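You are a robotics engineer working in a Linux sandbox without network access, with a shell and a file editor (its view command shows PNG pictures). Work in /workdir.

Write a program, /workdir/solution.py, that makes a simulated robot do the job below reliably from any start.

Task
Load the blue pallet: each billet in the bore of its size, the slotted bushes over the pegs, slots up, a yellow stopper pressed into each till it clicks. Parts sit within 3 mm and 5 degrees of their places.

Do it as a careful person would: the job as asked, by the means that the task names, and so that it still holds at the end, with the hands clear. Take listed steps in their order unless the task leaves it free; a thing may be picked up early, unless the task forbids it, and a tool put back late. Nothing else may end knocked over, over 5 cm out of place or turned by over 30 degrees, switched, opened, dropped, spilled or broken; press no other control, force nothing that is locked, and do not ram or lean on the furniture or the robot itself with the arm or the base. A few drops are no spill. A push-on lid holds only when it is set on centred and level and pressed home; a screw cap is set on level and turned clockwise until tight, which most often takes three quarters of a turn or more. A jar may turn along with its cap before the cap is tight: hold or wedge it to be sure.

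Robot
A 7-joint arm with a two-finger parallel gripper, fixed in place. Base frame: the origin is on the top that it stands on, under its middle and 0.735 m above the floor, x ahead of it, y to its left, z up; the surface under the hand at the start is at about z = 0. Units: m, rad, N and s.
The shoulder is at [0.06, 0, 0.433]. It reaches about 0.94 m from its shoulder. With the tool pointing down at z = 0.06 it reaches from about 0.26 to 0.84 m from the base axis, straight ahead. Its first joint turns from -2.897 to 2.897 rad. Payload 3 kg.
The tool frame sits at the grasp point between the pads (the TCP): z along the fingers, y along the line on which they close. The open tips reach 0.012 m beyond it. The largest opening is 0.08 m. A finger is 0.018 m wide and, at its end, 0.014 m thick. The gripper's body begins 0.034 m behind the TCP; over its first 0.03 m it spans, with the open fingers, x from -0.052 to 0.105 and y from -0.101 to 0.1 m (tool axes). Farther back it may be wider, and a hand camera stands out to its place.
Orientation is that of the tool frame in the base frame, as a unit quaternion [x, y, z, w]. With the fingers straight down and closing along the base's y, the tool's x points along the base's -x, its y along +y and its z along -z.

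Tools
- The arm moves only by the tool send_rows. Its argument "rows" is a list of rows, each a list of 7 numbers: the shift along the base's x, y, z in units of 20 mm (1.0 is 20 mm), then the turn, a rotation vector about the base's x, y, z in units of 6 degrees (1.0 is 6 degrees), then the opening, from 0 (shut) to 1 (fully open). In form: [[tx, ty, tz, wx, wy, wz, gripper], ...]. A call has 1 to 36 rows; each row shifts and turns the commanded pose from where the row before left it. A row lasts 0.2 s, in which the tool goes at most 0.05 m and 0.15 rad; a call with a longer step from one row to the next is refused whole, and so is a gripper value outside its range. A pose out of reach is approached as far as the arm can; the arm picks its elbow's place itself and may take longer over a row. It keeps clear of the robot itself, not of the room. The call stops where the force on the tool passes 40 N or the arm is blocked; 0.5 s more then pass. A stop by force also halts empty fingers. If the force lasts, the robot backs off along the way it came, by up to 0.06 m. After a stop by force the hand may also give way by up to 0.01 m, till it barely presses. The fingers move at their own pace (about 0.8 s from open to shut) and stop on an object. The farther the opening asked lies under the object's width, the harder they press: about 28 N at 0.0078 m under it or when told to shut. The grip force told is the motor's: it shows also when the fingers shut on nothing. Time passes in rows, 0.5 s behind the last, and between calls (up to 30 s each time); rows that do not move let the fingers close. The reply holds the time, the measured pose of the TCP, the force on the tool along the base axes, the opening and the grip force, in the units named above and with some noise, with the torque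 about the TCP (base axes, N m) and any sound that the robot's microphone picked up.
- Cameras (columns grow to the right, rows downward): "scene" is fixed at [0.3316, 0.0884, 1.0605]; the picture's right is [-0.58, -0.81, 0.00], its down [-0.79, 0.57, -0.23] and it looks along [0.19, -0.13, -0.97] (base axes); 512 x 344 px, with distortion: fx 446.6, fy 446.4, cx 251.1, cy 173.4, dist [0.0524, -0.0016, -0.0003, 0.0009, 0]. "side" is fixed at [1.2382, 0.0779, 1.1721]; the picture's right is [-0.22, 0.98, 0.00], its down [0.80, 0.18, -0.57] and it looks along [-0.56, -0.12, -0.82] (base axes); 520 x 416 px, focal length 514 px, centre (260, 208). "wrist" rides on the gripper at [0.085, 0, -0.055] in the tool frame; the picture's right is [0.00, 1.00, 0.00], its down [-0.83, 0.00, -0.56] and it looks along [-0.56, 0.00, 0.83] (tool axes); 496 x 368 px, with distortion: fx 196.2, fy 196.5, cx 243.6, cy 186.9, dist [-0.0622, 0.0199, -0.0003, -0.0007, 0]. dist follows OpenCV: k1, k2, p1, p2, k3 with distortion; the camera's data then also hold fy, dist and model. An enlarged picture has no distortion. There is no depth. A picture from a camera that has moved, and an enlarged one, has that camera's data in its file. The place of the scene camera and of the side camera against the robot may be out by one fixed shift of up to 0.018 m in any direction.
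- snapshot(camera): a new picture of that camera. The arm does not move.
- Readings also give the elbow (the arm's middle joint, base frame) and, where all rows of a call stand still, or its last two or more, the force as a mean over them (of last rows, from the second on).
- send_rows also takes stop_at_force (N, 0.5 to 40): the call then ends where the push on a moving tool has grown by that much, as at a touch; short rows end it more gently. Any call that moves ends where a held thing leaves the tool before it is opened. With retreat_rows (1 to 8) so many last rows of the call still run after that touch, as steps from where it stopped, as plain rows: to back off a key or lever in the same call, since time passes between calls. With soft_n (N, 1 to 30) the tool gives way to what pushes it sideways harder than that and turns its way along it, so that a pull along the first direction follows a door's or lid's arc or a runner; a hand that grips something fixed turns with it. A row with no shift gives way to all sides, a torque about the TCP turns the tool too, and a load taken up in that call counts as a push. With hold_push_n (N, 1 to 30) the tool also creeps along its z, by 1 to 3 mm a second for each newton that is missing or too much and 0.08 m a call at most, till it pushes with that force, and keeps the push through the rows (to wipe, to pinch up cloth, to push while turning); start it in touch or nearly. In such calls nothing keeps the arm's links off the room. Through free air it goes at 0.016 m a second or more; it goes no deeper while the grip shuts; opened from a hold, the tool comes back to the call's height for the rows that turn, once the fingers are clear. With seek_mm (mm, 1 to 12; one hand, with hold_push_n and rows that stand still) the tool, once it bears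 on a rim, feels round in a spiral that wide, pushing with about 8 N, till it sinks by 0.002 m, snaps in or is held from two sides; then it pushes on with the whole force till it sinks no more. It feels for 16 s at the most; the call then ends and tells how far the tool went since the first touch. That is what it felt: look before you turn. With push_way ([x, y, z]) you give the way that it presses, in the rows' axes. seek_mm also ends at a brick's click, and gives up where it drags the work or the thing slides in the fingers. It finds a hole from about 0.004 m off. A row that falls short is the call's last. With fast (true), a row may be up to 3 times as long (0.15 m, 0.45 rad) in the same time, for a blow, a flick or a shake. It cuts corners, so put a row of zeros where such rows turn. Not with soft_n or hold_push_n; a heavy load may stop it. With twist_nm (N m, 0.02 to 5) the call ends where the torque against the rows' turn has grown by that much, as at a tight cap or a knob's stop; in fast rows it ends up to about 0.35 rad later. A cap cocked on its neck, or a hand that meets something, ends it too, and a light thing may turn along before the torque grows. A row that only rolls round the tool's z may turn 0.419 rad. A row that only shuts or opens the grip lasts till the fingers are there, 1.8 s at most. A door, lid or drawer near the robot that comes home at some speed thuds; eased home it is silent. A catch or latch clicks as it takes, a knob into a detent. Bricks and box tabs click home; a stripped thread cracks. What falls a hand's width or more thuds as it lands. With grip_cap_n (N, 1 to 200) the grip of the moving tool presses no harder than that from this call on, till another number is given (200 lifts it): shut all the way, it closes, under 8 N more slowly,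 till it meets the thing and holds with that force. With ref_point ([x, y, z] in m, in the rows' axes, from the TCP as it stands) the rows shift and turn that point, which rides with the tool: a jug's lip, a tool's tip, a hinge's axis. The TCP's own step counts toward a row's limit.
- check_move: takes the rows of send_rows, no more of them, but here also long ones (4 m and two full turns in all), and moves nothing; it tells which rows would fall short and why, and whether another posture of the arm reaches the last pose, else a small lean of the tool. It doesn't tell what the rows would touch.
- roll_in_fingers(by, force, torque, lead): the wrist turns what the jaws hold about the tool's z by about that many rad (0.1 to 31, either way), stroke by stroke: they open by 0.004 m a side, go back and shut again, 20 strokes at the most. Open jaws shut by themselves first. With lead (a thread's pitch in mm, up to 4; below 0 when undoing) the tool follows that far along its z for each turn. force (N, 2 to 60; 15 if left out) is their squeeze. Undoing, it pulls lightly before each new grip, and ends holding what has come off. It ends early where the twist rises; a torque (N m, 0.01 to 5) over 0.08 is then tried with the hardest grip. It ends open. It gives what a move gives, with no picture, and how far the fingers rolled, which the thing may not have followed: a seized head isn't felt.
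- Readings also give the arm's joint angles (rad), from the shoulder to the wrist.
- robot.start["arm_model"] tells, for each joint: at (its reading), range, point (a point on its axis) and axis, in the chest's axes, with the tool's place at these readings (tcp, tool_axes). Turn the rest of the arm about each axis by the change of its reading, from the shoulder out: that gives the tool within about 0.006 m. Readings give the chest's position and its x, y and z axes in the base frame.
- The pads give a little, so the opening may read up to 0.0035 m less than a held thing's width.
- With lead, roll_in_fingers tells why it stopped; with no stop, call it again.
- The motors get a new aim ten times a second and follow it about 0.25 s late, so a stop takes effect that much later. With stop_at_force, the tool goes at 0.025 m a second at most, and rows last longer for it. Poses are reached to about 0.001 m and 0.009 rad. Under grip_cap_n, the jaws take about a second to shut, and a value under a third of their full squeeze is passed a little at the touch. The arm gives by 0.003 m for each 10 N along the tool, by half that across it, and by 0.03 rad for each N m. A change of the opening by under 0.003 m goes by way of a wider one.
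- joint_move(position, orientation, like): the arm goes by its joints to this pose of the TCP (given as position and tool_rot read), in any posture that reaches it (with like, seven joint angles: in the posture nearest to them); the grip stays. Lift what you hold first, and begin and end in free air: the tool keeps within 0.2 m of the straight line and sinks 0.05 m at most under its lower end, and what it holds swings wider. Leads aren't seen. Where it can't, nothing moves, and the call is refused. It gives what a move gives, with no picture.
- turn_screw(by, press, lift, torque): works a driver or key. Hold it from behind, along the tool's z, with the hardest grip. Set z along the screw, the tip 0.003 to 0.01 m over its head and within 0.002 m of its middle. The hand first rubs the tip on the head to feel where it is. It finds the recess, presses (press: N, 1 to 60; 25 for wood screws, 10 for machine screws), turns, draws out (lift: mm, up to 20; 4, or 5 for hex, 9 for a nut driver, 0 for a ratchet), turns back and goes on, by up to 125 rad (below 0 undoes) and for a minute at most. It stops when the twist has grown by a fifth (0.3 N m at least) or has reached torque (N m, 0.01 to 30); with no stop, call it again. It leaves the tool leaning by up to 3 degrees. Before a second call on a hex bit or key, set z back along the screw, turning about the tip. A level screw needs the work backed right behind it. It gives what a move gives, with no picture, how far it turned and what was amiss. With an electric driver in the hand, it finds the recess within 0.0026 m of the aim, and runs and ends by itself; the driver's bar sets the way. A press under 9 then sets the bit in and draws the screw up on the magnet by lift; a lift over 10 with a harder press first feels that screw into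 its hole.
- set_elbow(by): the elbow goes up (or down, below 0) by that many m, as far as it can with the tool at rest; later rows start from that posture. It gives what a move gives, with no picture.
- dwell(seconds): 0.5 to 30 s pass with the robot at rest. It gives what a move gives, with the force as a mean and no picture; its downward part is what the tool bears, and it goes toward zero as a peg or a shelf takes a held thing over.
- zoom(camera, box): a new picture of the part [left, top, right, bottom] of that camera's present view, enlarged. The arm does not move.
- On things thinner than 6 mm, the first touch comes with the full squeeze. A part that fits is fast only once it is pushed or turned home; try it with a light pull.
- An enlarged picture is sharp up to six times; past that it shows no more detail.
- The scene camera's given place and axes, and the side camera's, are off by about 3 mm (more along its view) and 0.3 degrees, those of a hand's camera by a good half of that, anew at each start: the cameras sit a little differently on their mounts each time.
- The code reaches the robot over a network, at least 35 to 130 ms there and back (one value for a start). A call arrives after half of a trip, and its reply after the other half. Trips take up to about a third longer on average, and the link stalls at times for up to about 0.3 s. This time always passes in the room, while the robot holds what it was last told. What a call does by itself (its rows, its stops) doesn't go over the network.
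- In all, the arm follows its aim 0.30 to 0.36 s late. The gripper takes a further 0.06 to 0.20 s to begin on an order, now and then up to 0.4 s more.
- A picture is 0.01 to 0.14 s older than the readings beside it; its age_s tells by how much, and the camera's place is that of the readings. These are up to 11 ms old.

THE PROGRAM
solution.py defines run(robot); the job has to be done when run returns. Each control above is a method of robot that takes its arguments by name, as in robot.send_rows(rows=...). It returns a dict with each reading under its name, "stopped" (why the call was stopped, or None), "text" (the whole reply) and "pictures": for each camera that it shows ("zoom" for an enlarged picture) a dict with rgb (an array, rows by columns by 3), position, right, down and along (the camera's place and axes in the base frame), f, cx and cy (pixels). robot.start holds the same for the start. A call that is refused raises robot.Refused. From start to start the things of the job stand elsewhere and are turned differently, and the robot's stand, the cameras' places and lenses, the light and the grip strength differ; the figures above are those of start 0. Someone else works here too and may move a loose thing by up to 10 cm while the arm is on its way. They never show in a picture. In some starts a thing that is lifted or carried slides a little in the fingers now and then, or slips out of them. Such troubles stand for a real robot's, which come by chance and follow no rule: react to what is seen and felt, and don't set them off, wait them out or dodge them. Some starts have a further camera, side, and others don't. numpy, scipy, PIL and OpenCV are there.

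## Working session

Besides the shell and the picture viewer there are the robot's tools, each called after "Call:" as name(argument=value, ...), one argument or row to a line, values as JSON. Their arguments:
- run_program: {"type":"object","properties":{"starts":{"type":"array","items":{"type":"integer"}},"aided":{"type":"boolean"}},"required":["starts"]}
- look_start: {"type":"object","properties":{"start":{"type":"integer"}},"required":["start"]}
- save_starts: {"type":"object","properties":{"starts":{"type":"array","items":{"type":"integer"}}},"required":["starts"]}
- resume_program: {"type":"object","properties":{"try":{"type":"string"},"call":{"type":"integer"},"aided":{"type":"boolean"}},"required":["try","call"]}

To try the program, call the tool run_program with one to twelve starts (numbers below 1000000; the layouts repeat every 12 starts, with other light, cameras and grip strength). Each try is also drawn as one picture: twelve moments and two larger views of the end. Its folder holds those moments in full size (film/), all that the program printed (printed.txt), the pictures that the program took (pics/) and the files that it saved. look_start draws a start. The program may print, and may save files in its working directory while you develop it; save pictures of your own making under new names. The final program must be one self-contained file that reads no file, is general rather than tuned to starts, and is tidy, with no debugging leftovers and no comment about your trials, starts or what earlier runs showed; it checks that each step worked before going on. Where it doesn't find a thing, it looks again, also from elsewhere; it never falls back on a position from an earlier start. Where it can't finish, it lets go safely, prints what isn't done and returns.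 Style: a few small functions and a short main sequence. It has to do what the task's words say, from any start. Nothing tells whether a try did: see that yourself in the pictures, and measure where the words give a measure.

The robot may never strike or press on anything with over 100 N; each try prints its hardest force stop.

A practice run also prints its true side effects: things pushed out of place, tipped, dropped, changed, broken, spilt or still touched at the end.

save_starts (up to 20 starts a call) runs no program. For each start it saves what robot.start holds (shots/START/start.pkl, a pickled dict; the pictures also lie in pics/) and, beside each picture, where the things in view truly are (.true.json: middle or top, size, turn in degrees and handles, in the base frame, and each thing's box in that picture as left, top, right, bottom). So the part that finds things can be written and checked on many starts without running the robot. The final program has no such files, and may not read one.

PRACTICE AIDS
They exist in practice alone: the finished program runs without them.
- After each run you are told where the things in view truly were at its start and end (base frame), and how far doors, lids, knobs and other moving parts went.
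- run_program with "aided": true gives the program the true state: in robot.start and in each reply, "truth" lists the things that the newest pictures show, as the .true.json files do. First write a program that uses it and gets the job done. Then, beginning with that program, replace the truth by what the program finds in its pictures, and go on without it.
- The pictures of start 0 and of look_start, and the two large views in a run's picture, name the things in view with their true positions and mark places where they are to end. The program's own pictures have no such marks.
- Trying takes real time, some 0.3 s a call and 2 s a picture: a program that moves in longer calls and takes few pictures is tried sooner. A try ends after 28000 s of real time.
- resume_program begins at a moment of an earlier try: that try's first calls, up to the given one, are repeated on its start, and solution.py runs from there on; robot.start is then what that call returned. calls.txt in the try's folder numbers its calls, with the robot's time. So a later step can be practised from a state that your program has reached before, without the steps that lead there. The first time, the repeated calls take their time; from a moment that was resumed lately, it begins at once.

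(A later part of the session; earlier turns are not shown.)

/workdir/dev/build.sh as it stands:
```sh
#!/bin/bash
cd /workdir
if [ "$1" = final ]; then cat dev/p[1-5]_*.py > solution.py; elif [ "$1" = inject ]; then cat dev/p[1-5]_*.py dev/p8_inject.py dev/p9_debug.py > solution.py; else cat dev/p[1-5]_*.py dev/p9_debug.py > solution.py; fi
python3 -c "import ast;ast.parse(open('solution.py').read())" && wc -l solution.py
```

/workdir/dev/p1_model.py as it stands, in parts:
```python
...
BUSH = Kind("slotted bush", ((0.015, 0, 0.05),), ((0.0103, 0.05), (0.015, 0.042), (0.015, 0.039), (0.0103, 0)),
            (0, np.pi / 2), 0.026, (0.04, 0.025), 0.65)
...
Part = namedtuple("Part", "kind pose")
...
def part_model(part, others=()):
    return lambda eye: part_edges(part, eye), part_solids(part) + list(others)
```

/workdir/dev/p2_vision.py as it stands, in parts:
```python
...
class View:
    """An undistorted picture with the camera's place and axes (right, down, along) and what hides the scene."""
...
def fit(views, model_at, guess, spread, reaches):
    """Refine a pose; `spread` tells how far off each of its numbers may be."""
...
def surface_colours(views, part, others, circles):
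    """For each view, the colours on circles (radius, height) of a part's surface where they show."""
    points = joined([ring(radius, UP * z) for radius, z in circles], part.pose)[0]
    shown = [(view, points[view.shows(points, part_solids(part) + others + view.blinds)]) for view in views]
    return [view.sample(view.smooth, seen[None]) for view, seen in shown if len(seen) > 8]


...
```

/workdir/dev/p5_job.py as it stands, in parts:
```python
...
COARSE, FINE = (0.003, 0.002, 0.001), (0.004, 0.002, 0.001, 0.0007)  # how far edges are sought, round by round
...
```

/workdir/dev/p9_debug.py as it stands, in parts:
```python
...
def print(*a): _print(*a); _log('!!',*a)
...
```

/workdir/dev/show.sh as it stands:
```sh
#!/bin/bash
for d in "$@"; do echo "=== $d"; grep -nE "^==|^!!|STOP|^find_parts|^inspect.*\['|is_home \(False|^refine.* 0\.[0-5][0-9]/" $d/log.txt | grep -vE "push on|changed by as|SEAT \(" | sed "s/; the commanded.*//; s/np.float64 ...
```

```bash
cd /workdir; cut -c1-260 runs/020_start35/log.txt | head -120
```

```text
  #1 t2 send 5 {} [0.5403, -0.1462, 0.3506] w 0.08 F [0.4, 0.5, 0.3] J [-0.7, -0.0, 0.4, 2.3, 0.0, 0.8, -0.3]  
  #2 zoom [0, 0, 512, 344]
  #3 t8 send 25 {} [0.4902, -0.0096, 0.2348] w 0.08 F [0.5, -0.3, -0.4] J [-0.5, 0.0, 0.4, 2.7, -0.2, 0.3, -2.7]  
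  #4 zoom [87, 4, 401, 237]
  #5 t11 send 13 {} [0.5303, -0.009, 0.2379] w 0.08 F [0.2, 0.8, 0.0] J [-0.4, 0.1, 0.4, 2.5, -0.1, 0.5, -1.4]  
  #6 zoom [87, 6, 401, 239]
  #7 t17 send 25 {} [0.5331, -0.0326, 0.2383] w 0.08 F [0.3, -0.3, 0.6] J [-0.2, 0.1, 0.1, 2.5, -0.0, 0.5, 1.3]  
  #8 zoom [87, 5, 401, 237]
  #9 t20 send 13 {} [0.6117, -0.0244, 0.2211] w 0.08 F [-0.1, -0.6, -0.3] J [-0.3, 0.5, 0.3, 1.9, -0.1, 1.1, 0.1]  
  #10 zoom [87, 4, 401, 237]
calibrate (array([ 0.5398, -0.025 , -0.0006, -0.0037,  0.    ]), array([ 0.5798, -1.2089, -4.0997,  0.4665, -0.2914, -0.4742])) (0.1s)
  #11 t23 send 5 {} [0.6108, -0.0243, 0.3403] w 0.08 F [0.9, 0.1, -0.3] J [-0.3, 0.3, 0.3, 1.9, -0.1, 1.3, 0.1]  
  #12 t25 send 10 {} [0.3447, -0.316, 0.3395] w 0.08 F [0.0, -0.5, -0.7] J [-0.7, -0.1, -0.1, 2.4, -0.3, 1.1, -0.6]  
  #13 zoom [87, 5, 401, 238]
  #14 t27 send 5 {} [0.4855, -0.3212, 0.3382] w 0.08 F [-0.5, 0.8, -0.5] J [-0.6, 0.2, 0.0, 2.0, -0.2, 1.2, -0.4]  
  #15 zoom [86, 6, 400, 239]
  #16 t29 send 5 {} [0.6286, -0.3291, 0.3415] w 0.08 F [-0.4, -0.1, 0.0] J [-0.6, 0.6, 0.1, 1.4, -0.2, 1.4, -0.4]  
  #17 zoom [86, 5, 400, 238]
  #18 t30 send 4 {} [0.6795, -0.3333, 0.3622] w 0.08 F [0.3, 0.4, 0.0] J [-0.6, 0.6, 0.1, 1.4, -0.1, 1.2, -0.4]  
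  #19 zoom [87, 5, 401, 238]
  #20 t32 send 6 {} [0.7568, -0.1373, 0.3605] w 0.08 F [-0.7, 0.2, -0.2] J [-0.3, 0.6, 0.2, 1.4, -0.1, 1.2, -0.1]  
  #21 zoom [87, 4, 401, 237]
  #22 t34 send 4 {} [0.6393, -0.1305, 0.341] w 0.08 F [0.1, 0.3, 0.3] J [-0.4, 0.4, 0.2, 1.7, -0.1, 1.3, -0.1]  
  #23 zoom [87, 5, 401, 238]
  #24 t35 send 5 {} [0.4947, -0.1225, 0.3387] w 0.08 F [0.4, -0.2, 0.2] J [-0.4, 0.0, 0.2, 2.2, -0.1, 1.2, -0.2]  
  #25 zoom [86, 5, 400, 238]
  #26 t37 send 5 {} [0.3547, -0.1154, 0.3391] w 0.08 F [0.0, 1.4, -0.8] J [-0.4, -0.4, 0.1, 2.7, -0.1, 1.2, -0.3]  
  #27 zoom [86, 5, 400, 238]
  #28 t39 send 6 {} [0.3666, 0.0845, 0.3399] w 0.08 F [-0.1, 0.6, -0.1] J [-0.2, -0.4, 0.4, 2.7, 0.2, 1.2, 0.1]  
  #29 zoom [88, 4, 402, 237]
  #30 t41 send 5 {} [0.5064, 0.0763, 0.3382] w 0.08 F [0.0, 0.2, 0.6] J [-0.2, 0.0, 0.4, 2.2, 0.1, 1.2, 0.2]  
  #31 zoom [86, 5, 400, 238]
  #32 t42 send 5 {} [0.6473, 0.0687, 0.3422] w 0.08 F [-0.8, -1.8, 0.8] J [-0.2, 0.4, 0.3, 1.7, -0.1, 1.3, 0.2]  
  #33 zoom [87, 6, 401, 239]
  #34 t44 send 4 {} [0.7667, 0.0648, 0.3612] w 0.08 F [-0.3, 0.1, 0.4] J [-0.2, 0.6, 0.3, 1.4, -0.2, 1.2, 0.2]  
  #35 zoom [86, 5, 400, 238]
  #36 t46 send 6 {} [0.7112, 0.2663, 0.3603] w 0.08 F [-0.9, -0.1, -0.3] J [0.1, 0.6, 0.4, 1.4, -0.2, 1.2, 0.6]  
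  #37 zoom [87, 5, 401, 238]
  #38 t47 send 4 {} [0.6602, 0.2688, 0.3437] w 0.08 F [0.0, -0.6, 0.6] J [0.1, 0.6, 0.4, 1.4, -0.1, 1.4, 0.5]  
  #39 zoom [88, 4, 402, 237]
  #40 t49 send 5 {} [0.5135, 0.277, 0.3397] w 0.08 F [-0.3, -0.2, 0.0] J [-0.0, 0.3, 0.5, 2.0, 0.1, 1.2, 0.5]  
  #41 zoom [86, 6, 400, 239]
  #42 t51 send 5 {} [0.3779, 0.284, 0.339] w 0.08 F [0.1, 0.2, 0.2] J [0.0, -0.1, 0.6, 2.4, 0.3, 1.1, 0.5]  
  #43 zoom [86, 5, 400, 238]
track_pallet (True, array([ 0.5402, -0.0251, -0.0005, -0.0004,  0.    ]), 0.89) (0.4s)
find_parts (['sl[0.294, -0.209, -0.0, -0.0, -0.0]', 'sl[0.64, 0.077, -0.0, 0.0, 0.0]', 'sl[0.251, -0.029, -0.0, -0.0, -0.0]', 'sl[0.719, -0.057, -0.0, -0.0, -0.0]', '30[0.747, 0.028, -0.0, -0.0, 0.0]', '35[0.799, -0.081, -0.0, -0.0, 0.0]', 'st[0.646, -0.141, -
next_plan 
== 20 mm billet cost 1.45 [ 0.5071  0.0708 -0.0005  1.9896  0.    ] grip [ 0.   0.  39.4] [ 0. 10.] [0.4472 0.0049 0.0075 1.3218 0.    ] SEAT (0.7s)
best_route ('z', [339, 303, 267, 231, 195, 160, 98], 'strain 0.70') (1.2s)
  #44 t67 send 26 {} [0.5023, 0.0791, 0.0971] w 0.0361 F [-0.1, -1.2, -0.4] J [-0.1, 0.5, 0.2, 2.4, -1.1, 0.3, -0.9]  
  #45 zoom [154, 124, 331, 255]
refine 20 [-1.1 -0.  -0.   0.  -0. ] 0.90/48  est-true [ 0.  -0.2 -0.5]
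  #46 t71 send 7 {'soft_n': 20, 'stop_at_force': 6} [0.5063, 0.0711, 0.0393] w 0.0361 F [-0.3, 0.4, -0.3] J [-0.1, 0.7, 0.1, 2.3, -1.2, 0.2, -0.8]  
  #47 t72 send 1 {} [0.5063, 0.0711, 0.0392] w 0.02 F [0.2, -0.1, -0.3] J [-0.1, 0.7, 0.1, 2.3, -1.2, 0.2, -0.7]  
best_route ('z', [117, 117, 117, 94, 91, 91, 91], 'strain 0.74') (0.7s)
  #48 t76 send 16 {} [0.4474, 0.0053, 0.0924] w 0.02 F [-0.2, 0.1, -2.2] J [-0.2, 0.5, 0.1, 2.6, -1.0, 0.3, -0.5]  
  #49 zoom [126, 130, 361, 305]
held_part ('grip [-0.2  0.1 40. ] [ 0.  10.8]', 'was', 'grip [ 0.   0.  39.4] [ 0. 10.]', 0.81, 'est-true [ 0.7  0.8 -0.6]') (0.3s)
track_pallet (True, array([ 0.5401, -0.0254, -0.0002, -0.0047,  0.    ]), 0.93) (0.0s)
  #50 t79 send 6 {'soft_n': 20, 'stop_at_force': 6} [0.4465, 0.0048, 0.0719] w 0.02 F [-0.2, -0.7, -1.1] J [-0.1, 0.5, 0.0, 2.5, -1.0, 0.2, -0.4]  
  #51 t81 send 12 {'soft_n': 5, 'stop_at_force': 7} [0.4473, 0.0046, 0.0472] w 0.02 F [-1.0, 0.5, 0.9] J [-0.1, 0.6, -0.0, 2.5, -1.1, 0.2, -0.3]  STOP stopped in row 11: the force on the tool changed by as much as was asked; the commanded pose now lies on the 
lower ('rise -0.6', False) (0.0s)
  #52 t82 send 1 {} [0.4472, 0.0045, 0.0471] w 0.0288 F [0.4, -0.5, 0.3] J [-0.1, 0.6, -0.0, 2.5, -1.1, 0.2, -0.3]  
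  #53 t84 send 6 {} [0.4497, 0.0156, 0.1061] w 0.0288 F [-0.4, 0.5, -0.6] J [-0.2, 0.4, 0.1, 2.6, -0.9, 0.3, -0.5]  
  #54 zoom [125, 104, 360, 278]
track_pallet (True, array([ 0.54  , -0.0254, -0.0003, -0.005 ,  0.    ]), 0.93) (0.0s)
is_home (True, '20', 'views', 1, 'sup 0.88', 'off', [0.1, 0.3, -1.7]) (0.0s)
next_plan 
== 25 mm billet cost 0.79 [ 0.5957 -0.2505 -0.0005 -1.4846  0.    ] grip [ 0.  0. 38.] [0. 0.] [ 0.5092  0.0047  0.0077 -1.5602  0.    ] SEAT (0.7s)
best_route ('z', [160, 160, 160, 160, 160, 160, 160, 160, 97], 'strain 0.74') (1.4s)
  #55 t93 send 32 {} [0.5955, -0.2499, 0.0982] w 0.0407 F [0.0, -0.3, -0.4] J [-0.3, 0.7, -0.1, 2.0, 0.2, 0.4, 0.9]  
  #56 zoom [156, 121, 332, 252]
refine 25 [-0.4 -0.1 -0.   0.  -0. ] 0.85/49  est-true [ 0.3  0.4 -0.5]
  #57 t97 send 8 {'soft_n': 20, 'stop_at_force': 6} [0.595, -0.2506, 0.0373] w 0.0407 F [0.2, -0.5, -0.9] J [-0.3, 0.9, -0.1, 1.9, 0.2, 0.3, 0.9]  
  #58 t98 send 1 {} [0.5951, -0.2505, 0.0373] w 0.0249 F [1.2, -0.5, 0.0] J [-0.3, 0.9, -0.1, 1.9, 0.2, 0.3, 0.9]  
best_route ('z', [57, 57, 57, 57, 57, 57, 57, 87, 90, 90, 113, 113, 113, 113, 113, 90, 90, 90], 'strain 0.90') (0.4s)
  #59 t104 send 23 {} [0.5095, 0.0042, 0.0916] w 0.0249 F [-0.6, -0.3, -1.8] J [0.1, 0.5, -0.1, 2.5, 0.3, 0.2, 1.3]  
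  #60 zoom [125, 122, 360, 297]
held_part ('grip [-0.6  0.  38.2] [0.  0.6]', 'was', 'grip [ 0.  0. 38.] [0. 0.]', 0.83, 'est-true [ 0.5 -0.5 -0.6]') (0.3s)
track_pallet (True, array([ 0.5399, -0.0251, -0.0001, -0.0052,  0.    ]), 0.86) (0.0s)
  #61 t106 send 6 {'soft_n': 20, 'stop_at_force': 6} [0.5091, 0.0061, 0.0695] w 0.0249 F [0.4, -0.8, -2.6] J [0.1, 0.6, -0.0, 2.5, 0.3, 0.1, 1.3]  
  #62 t107 send 12 {'soft_n': 5, 'stop_at_force': 7} [0.5091, 0.0051, 0.0626] w 0.0249 F [-1.3, -0.7, -1.1] J [0.1, 0.6, -0.0, 2.4, 0.3, 0.1, 1.3]  STOP stopped in row 5: the force on the tool changed by as much as was asked; the commanded pose now lies on the
  #63 t114 send 5 {'hold_push_n': 10, 'seek_mm': 4, 'push_way': [0, 0, -1]} [0.5076, 0.0042, 0.0455] w 0.0249 F [-1.3, -1.4, -1.2] J [0.1, 0.7, 0.0, 2.4, 0.3, 0.0, 1.3]  STOP stopped in row 5: it sank and bears again, or is held from two sides; the commanded p
lower ('rise -0.5', False) (0.0s)
  #64 t116 send 1 {} [0.5084, 0.0047, 0.0454] w 0.0337 F [0.3, -0.1, 0.8] J [0.1, 0.7, -0.0, 2.4, 0.3, 0.0, 1.3]  
  #65 t117 send 6 {} [0.508, 0.0033, 0.1057] w 0.0337 F [-0.1, 0.3, 0.1] J [0.1, 0.5, -0.1, 2.5, 0.3, 0.2, 1.3]  
  #66 zoom [126, 102, 361, 277]
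track_pallet (True, array([ 0.5388, -0.0261, -0.0004,  0.0013,  0.    ]), 0.88) (0.0s)
is_home (True, '25', 'views', 1, 'sup 0.86', 'off', [0.2, -0.1, -1.0]) (0.0s)
next_plan 
== 30 mm billet cost 0.50 [ 0.7473  0.0279 -0.0005  0.0405  0.    ] grip [ 0.  0. 38.] [0. 0.] [0.5697 0.004  0.0076 0.0078 0.    ] SEAT (0.5s)
best_route ('z', [160, 160, 160, 160, 160, 160, 160, 97], 'strain 0.90') (0.9s)
  #67 t124 send 23 {} [0.7464, 0.0284, 0.0971] w 0.0457 F [0.5, 0.6, 0.7] J [-0.0, 0.9, 0.1, 1.6, -0.1, 0.7, 0.1]  
  #68 zoom [154, 122, 331, 253]
refine 30 [-0.   0.4 -0.   0.   0. ] 0.90/60  est-true [ 0.3  0.2 -0.5]
  #69 t128 send 7 {'soft_n': 20, 'stop_at_force': 6} [0.7479, 0.0282, 0.0374] w 0.0457 F [-0.7, 0.2, -0.7] J [-0.0, 1.1, 0.1, 1.5, -0.1, 0.6, 0.1]  
  #70 t129 send 1 {} [0.7479, 0.0283, 0.0375] w 0.0295 F [0.2, 0.6, 0.0] J [-0.0, 1.1, 0.1, 1.5, -0.1, 0.6, 0.1]  
best_route ('z', [57, 57, 57, 90, 90, 90, 90, 90, 90, 90, 90, 90, 90, 90], 'strain 0.63') (0.4s)
  #71 t133 send 17 {} [0.5693, 0.0049, 0.0902] w 0.0002 F [-0.4, 0.8, -0.3] J [-0.1, 0.6, 0.1, 2.3, -0.1, 0.3, 0.1]  
!! INJECT lift 53 [0.5693, 0.0049, 0.0902] 0.0002
!! Looking again: the part has slipped out of the fingers
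  #72 t134 send 1 {} [0.5693, 0.0049, 0.0901] w 0.01 F [0.2, -0.3, -0.4] J [-0.1, 0.6, 0.1, 2.3, -0.1, 0.3, 0.1]  
  #73 t136 send 6 {} [0.5691, 0.0042, 0.1512] w 0.01 F [0.0, 0.9, 0.9] J [-0.1, 0.4, 0.1, 2.3, -0.1, 0.4, 0.1]  
  #74 t137 send 3 {} [0.5695, 0.0039, 0.1587] w 0.01 F [0.2, 0.0, 0.0] J [-0.1, 0.4, 0.1, 2.4, -0.1, 0.4, 0.1]  
  #75 t139 send 6 {} [0.569, 0.004, 0.3398] w 0.01 F [-0.5, 0.1, 0.1] J [-0.1, 0.0, 0.1, 2.3, 0.0, 0.8, -0.0]  
  #76 t142 send 10 {} [0.3435, -0.316, 0.3388] w 0.01 F [-0.1, 0.2, -0.3] J [-0.5, -0.1, -0.3, 2.4, -0.3, 1.1, -0.5]  
  #77 zoom [87, 5, 401, 238]
  #78 t144 send 5 {} [0.4849, -0.3226, 0.3393] w 0.01 F [-0.1, -0.3, 0.3] J [-0.4, 0.2, -0.2, 2.0, -0.1, 1.2, -0.5]  
  #79 zoom [86, 5, 400, 238]
  #80 t145 send 5 {} [0.6266, -0.3315, 0.3409] w 0.01 F [1.0, -0.5, 0.9] J [-0.4, 0.6, -0.1, 1.4, -0.1, 1.4, -0.4]  
  #81 zoom [87, 5, 401, 238]
  #82 t147 send 4 {} [0.6792, -0.3352, 0.3625] w 0.01 F [-0.6, -0.3, -0.7] J [-0.4, 0.6, -0.1, 1.4, 0.0, 1.2, -0.5]  
  #83 zoom [87, 5, 401, 237]
  #84 t149 send 6 {} [0.7556, -0.1373, 0.3597] w 0.01 F [-1.2, -0.9, -0.3] J [-0.2, 0.6, -0.0, 1.4, 0.0, 1.2, -0.1]  
  #85 zoom [87, 5, 401, 238]
  #86 t150 send 4 {} [0.6397, -0.1318, 0.3434] w 0.01 F [0.2, -0.3, 0.4] J [-0.2, 0.4, -0.1, 1.7, -0.0, 1.3, -0.2]  
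  #87 zoom [86, 5, 400, 238]
  #88 t152 send 5 {} [0.495, -0.1235, 0.3387] w 0.01 F [0.2, 0.1, -0.2] J [-0.2, 0.0, -0.1, 2.2, -0.1, 1.2, -0.2]  
  #89 zoom [87, 5, 400, 238]
  #90 t154 send 5 {} [0.3553, -0.1156, 0.3396] w 0.01 F [0.6, 0.0, 0.5] J [-0.3, -0.4, -0.1, 2.7, -0.1, 1.2, -0.2]  
```

```bash
cd /workdir; W=230 dev/show.sh runs/020_start35 | head -70; grep -n "^refine" runs/020_start35/log.txt | tail -16
```

```text
=== runs/020_start35
46:find_parts  ...25[0.596, -0.251, -0.0] 20[0.507, 0.071, -0.0] MISSING, []) (7.1s)
83: #63 t114 send 5 {hold_push_n: 10, seek_mm: 4, push_way: [0, 0, -1]} [0.5076, 0.0042, 0.0455] w 0.0249 F [-1.3, -1.4, -1.2] J [0.1, 0.7, 0.0, 2.4, 0.3, 0.0, 1.3] STOP stopped in row 5: it sank and bears again, or is held from t
100:!! INJECT lift 53 [0.5693, 0.0049, 0.0902] 0.0002
101:!! the part has slipped out of the fingers
155:inspect (array([ 0.6037, -0.0255, 0.0276]), [30[0.599, 0.001, 0.028]]) (1.2s)
156:find_parts ...st[0.336, -0.023, -0.0] 30[0.599, 0.001, 0.028] MISSING, []) (7.5s)
225:refine sl [-0.1 0. -0. 0. -0. ] 0.00/0 est-true [-0.7 0.2 -0.4]
226:!! the slotted bush is no longer where it was
272:inspect (array([ 0.2978, -0.211 , 0.0002]), [sl[0.294, -0.209, 0.0]]) (1.1s)
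273:find_parts ...st[0.336, -0.023, 0.0] sl[0.294, -0.209, 0.0] MISSING, []) (6.4s)
279:refine sl [ 0. -0.3 -0. 0. -0. ] 0.00/0 est-true [-0.7 0.2 0.2]
280:!! the slotted bush is no longer where it was
326:inspect (array([ 0.2978, -0.211 , -0.0004]), [sl[0.294, -0.208, -0.0]]) (1.0s)
327:find_parts ...st[0.337, -0.024, -0.0] sl[0.294, -0.208, -0.0] MISSING, []) (6.5s)
333:refine sl [ 0.1 -0.5 -0. 0. -0. ] 0.00/0 est-true [-0.7 0. -0.4]
334:!! the slotted bush is no longer where it was
381:inspect (array([ 0.2978, -0.211 , -0.0001]), [sl[0.294, -0.208, -0.0]]) (1.1s)
382:find_parts ...st[0.336, -0.024, -0.0] sl[0.294, -0.208, -0.0] MISSING, []) (6.3s)
388:refine sl [-0.3 -0.4 -0. 0. -0. ] 0.00/0 est-true [-0.8 0.4 -0.1]
389:!! the slotted bush is no longer where it was
435:inspect (array([ 0.2978, -0.211 , -0. ]), [sl[0.294, -0.208, -0.0]]) (1.1s)
436:find_parts ...st[0.336, -0.024, -0.0] sl[0.294, -0.208, -0.0] MISSING, []) (6.2s)
442:refine sl [-0.1 -0.5 -0. 0. -0. ] 0.00/0 est-true [-0.9 0.3 -0. ]
443:!! the slotted bush is no longer where it was
489:inspect (array([ 0.2978, -0.211 , -0.0003]), [sl[0.294, -0.209, -0.0]]) (1.1s)
490:find_parts ...st[0.336, -0.024, -0.0] sl[0.294, -0.209, -0.0] MISSING, []) (6.6s)
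496:refine sl [ 0.3 0.4 -0. 0. -0. ] 0.00/0 est-true [-1. 0.3 -0.3]
497:!! the slotted bush is no longer where it was
543:inspect (array([ 0.2978, -0.211 , -0. ]), [sl[0.295, -0.209, -0.0]]) (1.0s)
544:find_parts ...st[0.336, -0.023, -0.0] sl[0.295, -0.209, -0.0] MISSING, []) (6.2s)
550:refine sl [-0.3 -0.1 -0. 0. -0. ] 0.00/0 est-true [-0.6 0.3 -0. ]
551:!! the slotted bush is no longer where it was
598:inspect (array([ 0.2978, -0.211 , -0.0001]), [sl[0.294, -0.209, -0.0]]) (1.0s)
599:find_parts ...st[0.336, -0.024, -0.0] sl[0.294, -0.209, -0.0] MISSING, []) (6.1s)
605:refine sl [ 0.1 -0. -0. 0. -0. ] 0.00/0 est-true [-0.8 0.1 -0.1]
606:!! the slotted bush is no longer where it was
652:inspect (array([ 0.2978, -0.211 , -0. ]), [sl[0.294, -0.209, -0.0]]) (0.9s)
653:find_parts ...st[0.337, -0.024, -0.0] sl[0.294, -0.209, -0.0] MISSING, []) (5.7s)
659:refine sl [-0.2 0. -0. 0. -0. ] 0.00/0 est-true [-0.9 0.2 -0. ]
660:!! the slotted bush is no longer where it was
706:inspect (array([ 0.2938, -0.211 , -0.0002]), [sl[0.295, -0.208, -0.0]]) (1.0s)
707:find_parts ...st[0.337, -0.024, -0.0] sl[0.295, -0.208, -0.0] MISSING, []) (5.7s)
713:refine sl [-0.4 -0.1 -0. 0. -0. ] 0.00/0 est-true [-0.8 0.4 -0.2]
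714:!! the slotted bush is no longer where it was
760:inspect (array([ 0.2978, -0.211 , 0.0002]), [sl[0.294, -0.209, 0.0]]) (1.0s)
761:find_parts ...st[0.336, -0.024, 0.0] sl[0.294, -0.209, 0.0] MISSING, []) (6.1s)
767:refine sl [-0. 0.2 -0. 0. -0. ] 0.00/0 est-true [-0.9 0.2 0.2]
768:!! the slotted bush is no longer where it was
815:inspect (array([ 0.2938, -0.207 , 0.0003]), [sl[0.295, -0.208, 0.0]]) (1.1s)
816:find_parts ...st[0.336, -0.023, 0.0] sl[0.295, -0.208, 0.0] MISSING, []) (6.5s)
822:refine sl [-0.4 -0.2 -0. 0. -0. ] 0.00/0 est-true [-0.7 0.3 0.3]
823:!! the slotted bush is no longer where it was
869:inspect (array([ 0.2978, -0.211 , -0.0001]), [sl[0.294, -0.209, -0.0]]) (1.1s)
870:find_parts ...st[0.336, -0.023, -0.0] sl[0.294, -0.209, -0.0] MISSING, []) (6.4s)
876:refine sl [-0.1 -0.2 -0. 0. -0. ] 0.00/0 est-true [-0.8 0.3 -0.1]
877:!! the slotted bush is no longer where it was
923:inspect (array([ 0.2978, -0.211 , -0.0002]), [sl[0.295, -0.209, -0.0]]) (1.0s)
924:find_parts ...st[0.337, -0.023, -0.0] sl[0.295, -0.209, -0.0] MISSING, []) (6.5s)
930:refine sl [-0.6 -0.2 -0. 0. -0. ] 0.00/0 est-true [-0.7 0.2 -0.2]
931:!! the slotted bush is no longer where it was
935:!! Not loaded: slotted bush, slotted bush, slotted bush, stopper, stopper, stopper, stopper
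183:refine 35 [-0.5  0.4 -0.   0.  -0. ] 0.91/66  est-true [ 0.4 -0.4 -0.4]
204:refine sl [-0.7 -0.1 -0.   0.  -0. ] 0.80/80  est-true [-0.8 -0.2 -0.4]
225:refine sl [-0.1  0.  -0.   0.  -0. ] 0.00/0  est-true [-0.7  0.2 -0.4]
279:refine sl [ 0.  -0.3 -0.   0.  -0. ] 0.00/0  est-true [-0.7  0.2  0.2]
333:refine sl [ 0.1 -0.5 -0.   0.  -0. ] 0.00/0  est-true [-0.7  0.  -0.4]
388:refine sl [-0.3 -0.4 -0.   0.  -0. ] 0.00/0  est-true [-0.8  0.4 -0.1]
442:refine sl [-0.1 -0.5 -0.   0.  -0. ] 0.00/0  est-true [-0.9  0.3 -0. ]
496:refine sl [ 0.3  0.4 -0.   0.  -0. ] 0.00/0  est-true [-1.   0.3 -0.3]
550:refine sl [-0.3 -0.1 -0.   0.  -0. ] 0.00/0  est-true [-0.6  0.3 -0. ]
605:refine sl [ 0.1 -0.  -0.   0.  -0. ] 0.00/0  est-true [-0.8  0.1 -0.1]
659:refine sl [-0.2  0.  -0.   0.  -0. ] 0.00/0  est-true [-0.9  0.2 -0. ]
713:refine sl [-0.4 -0.1 -0.   0.  -0. ] 0.00/0  est-true [-0.8  0.4 -0.2]
767:refine sl [-0.   0.2 -0.   0.  -0. ] 0.00/0  est-true [-0.9  0.2  0.2]
822:refine sl [-0.4 -0.2 -0.   0.  -0. ] 0.00/0  est-true [-0.7  0.3  0.3]
876:refine sl [-0.1 -0.2 -0.   0.  -0. ] 0.00/0  est-true [-0.8  0.3 -0.1]
930:refine sl [-0.6 -0.2 -0.   0.  -0. ] 0.00/0  est-true [-0.7  0.2 -0.2]
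```

```bash
cd /workdir; W=200 dev/show.sh runs/020_start33 | head -60
```

```text
=== runs/020_start33
46:find_parts  ...20[0.623, -0.139, -0.0] st[0.875, -0.001, -0.0] MISSING, []) (7.3s)
57:!! INJECT lift 53 [0.4478, 0.0061, 0.0913] 0.0
58:!! the part has slipped out of the fingers
112:inspect (array([ 0.4752, -0.0248, 0.0284]), [20[0.476, -0.037, 0.028]]) (1.0s)
113:find_parts ...st[0.875, -0.0, 0.0] 20[0.476, -0.037, 0.028] MISSING, []) (8.0s)
163:refine 30 [-0.2 1.3 -0. 0. -0. ] 0.06/-40 est-true [-39.3 34.9 0.4]
164:!! the 30 mm billet is no longer where it was
210:inspect (array([ 0.554 , -0.2586, -0. ]), [30[0.555, -0.262, -0.0]]) (0.7s)
211:find_parts ...st[0.875, -0.0, -0.0] 30[0.555, -0.262, -0.0] MISSING, []) (6.5s)
306:!! INJECT lift 64 [0.5744, -0.1108, 0.1169] 0.0
307:!! the part has slipped out of the fingers
385:inspect (array([ 0.658 , -0.2346, 0. ]), [sl[0.643, -0.238, 0.015, 0.568, 1.571]]) (1.1s)
386:find_parts ...st[0.875, -0.001, 0.0] sl[0.643, -0.238, 0.015, 0.568, 1.571] MISSING, []) (10.8s)
409:== slotted bush cost 11.99 [ 0.6432 -0.2376 0.015 0.5685 1.5708] grip [-6. 0. 25.] [270. -90.] [ 0.7902 -0.0356 0.0151 -2.2763 1.5708] STAGE (6.2s)
427:== slotted bush cost 5.07 [ 0.7902 -0.0356 0.0151 0.8653 -1.5708] grip [ 5.4 0. 42.6] [ 0. 64.] [ 0.266 -0.1946 0.0001 0.2902 0. ] STAGE (3.1s)
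431:refine sl [ 0.9 -0.5 -0. 7.7 0. ] 0.34/-11 est-true [-6. 3.8 0.1]
432:!! the slotted bush is no longer where it was
478:inspect (array([ 0.794 , -0.0466, 0.0003]), [sl[0.797, -0.039, 0.015, 4.01, 1.571]]) (1.1s)
479:find_parts ...st[0.875, -0.001, 0.0] sl[0.797, -0.039, 0.015, 4.01, 1.571] MISSING, []) (6.5s)
481:== slotted bush cost 4.69 [ 0.7973 -0.0394 0.0153 7.1517 -1.5708] grip [ 7.2 0. 43.5] [ 0. 64.] [0.77 0.0014 0.0003 1.8346 0. ] STAGE (2.6s)
490:!! INJECT lift 47 [0.7654, -0.0092, 0.0698] 0.0
491:!! the part has slipped out of the fingers
537:inspect (array([ 0.77 , -0.0226, 0.0003]), [sl[0.769, -0.016, 0.015, 4.606, 1.571]]) (0.9s)
538:find_parts ...st[0.875, -0.0, 0.0] sl[0.769, -0.016, 0.015, 4.606, 1.571] MISSING, []) (6.0s)
540:== slotted bush cost 5.51 [ 0.7691 -0.0156 0.0153 7.7478 -1.5708] grip [ 7.2 0. 43.5] [ 0. 64.] [0.77 0.0014 0.0003 1.8346 0. ] STAGE (3.2s)
629:!! INJECT lift 69 [0.5745, -0.1082, 0.112] 0.0
630:!! the part has slipped out of the fingers
676:inspect (array([ 0.594 , -0.1386, 0.0003]), [st[0.586, -0.137, 0.017, 6.044, 1.98]]) (1.4s)
677:find_parts ...677:find_parts ([st[0.875, -0.001, 0.0] st[0.586, -0.137, 0.017, 6.044, 1.98] MISSING, []) (4.5s)
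701:== stopper cost 23.25 [ 0.5859 -0.1365 0.017 6.0437 1.98 ] grip [-7.3 -0. 9.3] [ 90. -113.4] [ 0.5518 -0.1926 0.017 -2.5908 1.98 ] STAGE (20.7s)
712:!! INJECT lift 20 [0.5582, -0.1905, 0.0402] 0.0002
713:!! the part has slipped out of the fingers
767:inspect (array([ 0.558 , -0.1786, 0.0004]), [st[0.558, -0.167, 0.009, 4.833, 1.13]]) (1.9s)
768:find_parts ...] 768:find_parts ([st[0.558, -0.167, 0.009, 4.833, 1.13] MISSING, []) (7.2s)
770:== stopper cost 15.59 [ 0.5583 -0.1671 0.0085 7.9743 -1.13 ] grip [ 6.3 0. 19.9] [ 0. 52.] [ 0.782 -0.0026 0.0004 1.5672 0. ] STAGE (3.9s)
781:!! INJECT lift 22 [0.7819, -0.0149, 0.0451] 0.0002
782:!! the part has slipped out of the fingers
828:inspect (array([ 0.782 , -0.0466, 0.0005]), [st[0.779, -0.039, 0.009, 4.802, 1.13]]) (1.8s)
829:find_parts ...] 829:find_parts ([st[0.779, -0.039, 0.009, 4.802, 1.13] MISSING, []) (5.3s)
831:== stopper cost 5.61 [ 0.7786 -0.0393 0.0086 7.9433 -1.13 ] grip [ 5.1 0. 21.1] [ 0. 40.] [ 0.782 -0.0026 0.0005 2.3526 0. ] STAGE (4.9s)
892:!! The pallet is loaded.
```

```bash
cd /workdir; sed -n 220,226p runs/020_start35/log.txt | cut -c1-200; ls runs/020_start35/pics | sed -n 1,200p | tr '\n' ' ' | cut -c1-1500; grep -n "zoom" runs/020_start35/calls.txt | sed -n 60,80p | cut -c1-150
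```

```text
next_plan 
== slotted bush cost 0.15 [ 0.2944 -0.2089 -0.0004 -0.728   0.    ] grip [ 0.   0.  39.4] [ 0. 10.] [ 0.5079 -0.0592  0.0275 -0.6551  0.    ] SEAT (1.7s)
best_route ('z', [160, 160, 160, 160, 160, 98], 'strain 0.83') (0.6s)
  #153 t264 send 14 {} [0.3025, -0.2156, 0.0966] w 0.0461 F [-0.2, 0.1, 0.3] J [-0.5, 0.4, -0.1, 2.8, 0.3, 0.2, -0.2]  
  #154 zoom [154, 123, 331, 254]
refine sl [-0.1  0.  -0.   0.  -0. ] 0.00/0  est-true [-0.7  0.2 -0.4]
!! Looking again: the slotted bush is no longer where it was
000_scene.json 000_scene.png 000_side.json 000_side.png 000_wrist.json 000_wrist.png 002_zoom.json 002_zoom.png 005_zoom.json 005_zoom.png 007_zoom.json 007_zoom.png 010_zoom.json 010_zoom.png 012_zoom.json 012_zoom.png 016_zoom.json 016_zoom.png 018_zoom.json 018_zoom.png 021_zoom.json 021_zoom.png 023_zoom.json 023_zoom.png 025_zoom.json 025_zoom.png 027_zoom.json 027_zoom.png 030_zoom.json 030_zoom.png 032_zoom.json 032_zoom.png 034_zoom.json 034_zoom.png 037_zoom.json 037_zoom.png 039_zoom.json 039_zoom.png 041_zoom.json 041_zoom.png 044_zoom.json 044_zoom.png 046_zoom.json 046_zoom.png 048_zoom.json 048_zoom.png 050_zoom.json 050_zoom.png 053_zoom.json 053_zoom.png 058_zoom.json 058_zoom.png 064_zoom.json 064_zoom.png 067_zoom.json 067_zoom.png 072_zoom.json 072_zoom.png 079_zoom.json 079_zoom.png 082_zoom.json 082_zoom.png 093_zoom.json 093_zoom.png 095_zoom.json 095_zoom.png 097_zoom.json 097_zoom.png 099_zoom.json 099_zoom.png 101_zoom.json 101_zoom.png 104_zoom.json 104_zoom.png 106_zoom.json 106_zoom.png 108_zoom.json 108_zoom.png 110_zoom.json 110_zoom.png 112_zoom.json 112_zoom.png 115_zoom.json 115_zoom.png 117_zoom.json 117_zoom.png 119_zoom.json 119_zoom.png 121_zoom.json 121_zoom.png 123_zoom.json 123_zoom.png 125_zoom.json 125_zoom.png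 128_zoom.json 128_zoom.png 130_zoom.json 130_zoom.png 132_zoom.json 132_zoom.png 134_zoom.json 134_zoom.png 136_zoom.json 136_zoom.png 139_zoom.json 139_zoom.png 141_zoom.json 141_zoom.png 146_zoom.json 146_zoom.png 152_zoom.js
154:154 263.7 s zoom
160:160 271.9 s zoom
162:162 273.6 s zoom
164:164 275.3 s zoom
166:166 276.8 s zoom
168:168 278.7 s zoom
170:170 280.2 s zoom
172:172 281.9 s zoom
174:174 283.6 s zoom
176:176 285.5 s zoom
178:178 287.2 s zoom
180:180 288.9 s zoom
182:182 290.4 s zoom
184:184 292.3 s zoom
186:186 293.8 s zoom
188:188 295.5 s zoom
190:190 297.2 s zoom
192:192 305.9 s zoom
194:194 307.8 s zoom
196:196 309.9 s zoom
198:198 318.8 s zoom
```

```bash
cd /workdir; cat >> dev/lib.py <<'EOF'
def picview(f):
    j=json.load(open(f[:-4]+'.json')); im=cv2.imread(f)[...,::-1].astype(float)
    return View(im,j['f'],np.array([j['cx'],j['cy']])-.5,np.array(j['position']),np.c_[j['right'],j['down'],j['along']],[])
def pics(run):
    """call number -> picture file"""
    calls=[int(l.split()[0]) for l in open(f'runs/{run}/calls.txt') if l.split()[-1]=='zoom']
    fs=sorted(glob.glob(f'runs/{run}/pics/*_zoom.png'),key=lambda f:int(f.split('/')[-1].split('_')[0]))
    return dict(zip(calls,fs))
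EOF
cat > dev/t18.py <<'EOF'
exec(open('dev/lib.py').read())
P=pics('020_start35'); print(len(P),P[154],P[160])
v=picview(P[154])
pose=fit([v],lambda p:part_model(Part(BUSH,p)),np.r_[.294,-.209,0,0,0],(.005,.005,.001,0,0),FINE); print(pose)
part=Part(BUSH,pose)
for s in (0.3,0.4,0.5,0.6,0.8,0.9):
    c=surface_colours([v],part,[],[(s*0.015,0.05)])[0]; print(s,np.median(c),np.percentile(c,[10,25,75,90]),c.mean((0,1)))
cv2.imwrite('dev/a.png',np.hstack([cv2.imread(P[154]),cv2.imread(P[140]) if 140 in P else cv2.imread(P[154])]))
EOF
cat dev/load.py; dev/build.sh; python3 dev/t18.py
```

```text
import pickle,glob,json,sys,time
sys.path.insert(0,'dev')
from tile import tile
exec(''.join(open(f).read() for f in sorted(glob.glob('dev/p[1-5]_*.py'))))
np.set_printoptions(precision=4,suppress=True,linewidth=160)
def mk(r,mount):
    p=r['pic']; c=np.array([p['cx'],p['cy']])-.5
    if r['cam']!='wrist': return View(p['rgb'],p['f'],c,p['position'],np.c_[p['right'],p['down'],p['along']],[])
    R=Rotation.from_quat(r['now']['tool_rot']).as_matrix(); t=np.array(r['now']['position'])
    return View(p['rgb'],p['f'],c,t+R@mount[0],R@mount[1],[Solid(t,R,lo,hi,False) for lo,hi in hand_boxes(r['now']['width'])[:7]])
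def mount0(st):
    R=Rotation.from_quat(st['tool_rot']).as_matrix(); p=st['pictures']['wrist']
    return CAMERA_PLACE,Rotation.from_matrix(R.T@np.c_[p['right'],p['down'],p['along']]).as_matrix()
KN={'thirty five millimetre billet':BILLETS[3],'thirty millimetre billet':BILLETS[2],'twenty five millimetre billet':BILLETS[1],'twenty millimetre billet':BILLETS[0],'slotted bush':BUSH,'bush stopper':STOPPER}
def draw(view,models,scale=1):
    im=cv2.resize(view.rgb[...,::-1],None,fx=scale,fy=scale,interpolation=cv2.INTER_CUBIC).copy()
    for m in models:
        e=trace(view,m,0.0008)
        for u,s in zip(view.project(e.points),e.support): cv2.circle(im,tuple(np.round(((u+.5)*scale-.5)*16).astype(int)),14,(0,int(255*s),int(255*(1-s))),-1,cv2.LINE_AA,4)
    return im
def unview(d): return View(**{**d,'blinds':[Solid(*b) for b in d['blinds']]})
1333 solution.py
320 runs/020_start35/pics/179_zoom.png runs/020_start35/pics/186_zoom.png
[ 0.2953 -0.2113 -0.0007  0.     -0.    ]
0.3 66.24288 [52.4316 59.5985 72.2013 76.7837] [68.3834 67.0147 59.2907]
0.4 66.7469 [54.2776 58.7998 72.8912 75.8782] [68.9938 67.7209 59.776 ]
0.5 60.41484 [51.3637 56.2047 66.5137 70.9548] [64.4619 63.3156 55.9125]
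0.6 65.147415 [ 54.4342  58.0016  99.5523 117.2   ] [80.3708 79.4316 71.5986]
0.8 70.93975 [62.202  66.427  81.092  88.9144] [78.5901 77.9133 70.9584]
0.9 90.09477 [ 66.1766  79.9168 117.4778 129.6929] [99.1336 97.5743 89.5465]
```

View /workdir/dev/a.png

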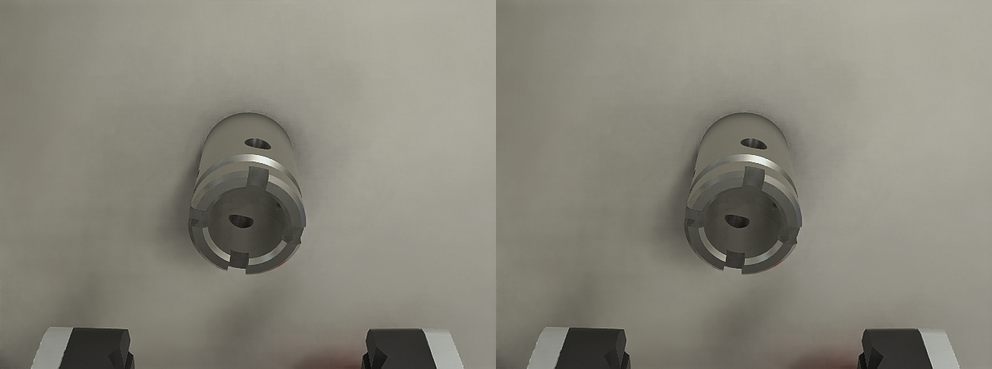

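```bash
cd /workdir; grep -n "^find_parts" runs/020_start31/log.txt | head -2 | sed 's/, -\?0.0, -\?0.0, -\?0.0\]/]/g'; W=200 dev/show.sh runs/020_start31 | head -50; grep -n "^refine" runs/020_start31/log.txt
```

```text
46:find_parts (['sl[0.254, -0.078, 0.002, 0.0, -0.0]', 'sl[0.326, -0.089, 0.002, 0.0, 0.0]', 'sl[0.388, -0.095, 0.002, -0.0, -0.0]', '35[0.719, -0.027, 0.002, -0.0, 0.0]', 'sl[0.599, -0.099, 0.002, 0.0, 0.0]', '25[0.713, -0.088, 0.002, 0.0, 0.0]', 'st[0.568, -0.168, 0.002, 0.0, 0.0]', 'st[0.28, 0.08, 0.002, -0.0, -0.0]', '20[0.769, -0.09, 0.002, -0.0, 0.0]', 'st[0.683, 0.035, 0.002, 0.0, 0.0]', 'st[0.523, -0.097, 0.002, -0.0, 0.0]', '30[0.502, 0.119, 0.002, 0.0, 0.0]'], 'MISSING', []) (7.5s)
132:find_parts (['sl[0.254, -0.078, 0.002, -0.0, -0.0]', 'sl[0.326, -0.089, 0.002, 0.0, -0.0]', '35[0.719, -0.027, 0.002, -0.0, 0.0]', 'sl[0.599, -0.099, 0.002, 0.0, -0.0]', 'sl[0.501, 0.119, 0.002, 0.0, 0.0]', '30[0.388, -0.095, 0.002, 0.0, -0.0]', 'st[0.568, -0.167, 0.002, 0.0, 0.0]', 'st[0.28, 0.08, 0.002, -0.0, -0.0]', 'st[0.683, 0.036, 0.002, 0.0, 0.0]', 'st[0.522, -0.097, 0.002, 0.0, 0.0]', '25[0.653, -0.013, 0.002, -0.0, 0.0]'], 'MISSING', []) (7.2s)
=== runs/020_start31
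46:find_parts  ...st[0.523, -0.097, 0.002] 30[0.502, 0.119, 0.002] MISSING, []) (7.5s)
78:!! INJECT lift 53 [0.6059, 0.0359, 0.0937] 0.0
79:!! the part has slipped out of the fingers
131:inspect (array([ 0.6523, -0.0127, 0.0017]), [25[0.653, -0.013, 0.002]]) (0.4s)
132:find_parts ...st[0.522, -0.097, 0.002] 25[0.653, -0.013, 0.002] MISSING, []) (7.2s)
185:!! INJECT lift 53 [0.6024, 0.0484, 0.0938] 0.0003
186:!! the part has slipped out of the fingers
234:inspect (array([ 0.2523, -0.5247, 0.0019]), [35[0.237, -0.574, 0.019, 0.017, 1.571]]) (1.8s)
287:find_parts ...35[0.237, -0.574, 0.019, 0.017, 1.571] st[0.731, 0.043, 0.002] MISSING, []) (20.9s)
289:== NO PLAN 35 mm billet (0.7s)
339:refine sl [-1.6 -0.1 -0. 0. -0. ] 0.00/0 est-true [ 43.9 -26.5 1.9]
340:!! the slotted bush is no longer where it was
386:inspect (array([ 0.2083, -0.0527, 0.0021]), [sl[0.21, -0.052, 0.002]]) (1.8s)
443:find_parts ...st[0.731, 0.043, 0.002] sl[0.21, -0.052, 0.002] MISSING, [35 mm billet]) (14.1s)
528:find_parts ...st[0.522, -0.097, 0.002] st[0.731, 0.043, 0.002] MISSING, [35 mm billet]) (16.6s)
530:== NO PLAN 35 mm billet (0.0s)
573: #412 t657 send 5 {hold_push_n: 10, seek_mm: 4, push_way: [0, 0, -1]} [0.5888, -0.0092, 0.071] w 0.029 F [-0.9, 0.5, 0.9] J [-0.1, 1.0, -0.0, 1.5, 0.2, 1.4, 0.1] STOP stopped in row 5: it sank and
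653:!! INJECT lift 34 [0.3967, -0.137, 0.0634] 0.0001
654:!! the part has slipped out of the fingers
700:inspect (array([ 0.3363, -0.1127, 0.0017]), [st[0.336, -0.111, 0.002]]) (2.3s)
763:find_parts ...] 763:find_parts ([st[0.336, -0.111, 0.002] MISSING, [35 mm billet]) (14.0s)
854:find_parts ...] 854:find_parts ([st[0.335, -0.11, 0.002] MISSING, [35 mm billet]) (15.5s)
856:== NO PLAN 35 mm billet (0.0s)
1002:find_part ...] 1002:find_parts ([ MISSING, [35 mm billet]) (10.6s)
1095:find_part ...] 1095:find_parts ([ MISSING, [35 mm billet]) (11.7s)
1097:== NO PLAN 35 mm billet (0.0s)
1223:find_part ...] 1223:find_parts ([ MISSING, [35 mm billet]) (11.3s)
1312:find_part ...] 1312:find_parts ([ MISSING, [35 mm billet]) (13.4s)
1314:== NO PLAN 35 mm billet (0.0s)
1335:!! Not loaded: 35 mm billet
52:refine 20 [-0.7 -0.7 -0.   0.  -0. ] 0.90/48  est-true [-0.2 -0.5  1.5]
73:refine 25 [-1.  -0.3 -0.   0.   0. ] 0.90/54  est-true [-0.1  0.3  1.5]
138:refine 25 [-0.4 -0.2 -0.   0.   0. ] 0.89/52  est-true [-0.2 -0.5  1.7]
159:refine 30 [-0.5 -0.3 -0.   0.   0. ] 0.89/58  est-true [ 0.6 -0.6  1.7]
180:refine 35 [-0.7 -0.7 -0.   0.   0. ] 0.89/63  est-true [ 0.3 -0.4  1.7]
297:refine sl [-0.9  0.6 -0.   0.  -0. ] 0.80/79  est-true [-0.5  0.7  1.9]
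318:refine sl [-1.3 -0.  -0.   0.  -0. ] 0.82/82  est-true [-0.1 -0.1  1.9]
339:refine sl [-1.6 -0.1 -0.   0.  -0. ] 0.00/0  est-true [ 43.9 -26.5   1.9]
538:refine sl [-0.5 -0.3  0.   0.   0. ] 0.77/73  est-true [0.3 0.2 2. ]
559:refine sl [ 0.5 -0.6 -0.   0.   0. ] 0.93/41  est-true [ 1.2 -0.8  2. ]
585:refine st [-1.6 -1.  -0.   0.  -0. ] 0.86/49  est-true [-0.7 -0.7  1.5]
606:refine st [-0.9  0.3 -0.   0.  -0. ] 0.92/54  est-true [-0.4  0.7  1.5]
627:refine st [-0.6 -1.  -0.   0.  -0. ] 0.88/52  est-true [-0.3 -1.   1.5]
648:refine st [-0.2 -0.7 -0.   0.  -0. ] 0.93/56  est-true [-0.2 -0.1  1.5]
862:refine st [-1.  0. -0.  0. -0.] 0.90/51  est-true [-0.6 -0.1  1.3]
```

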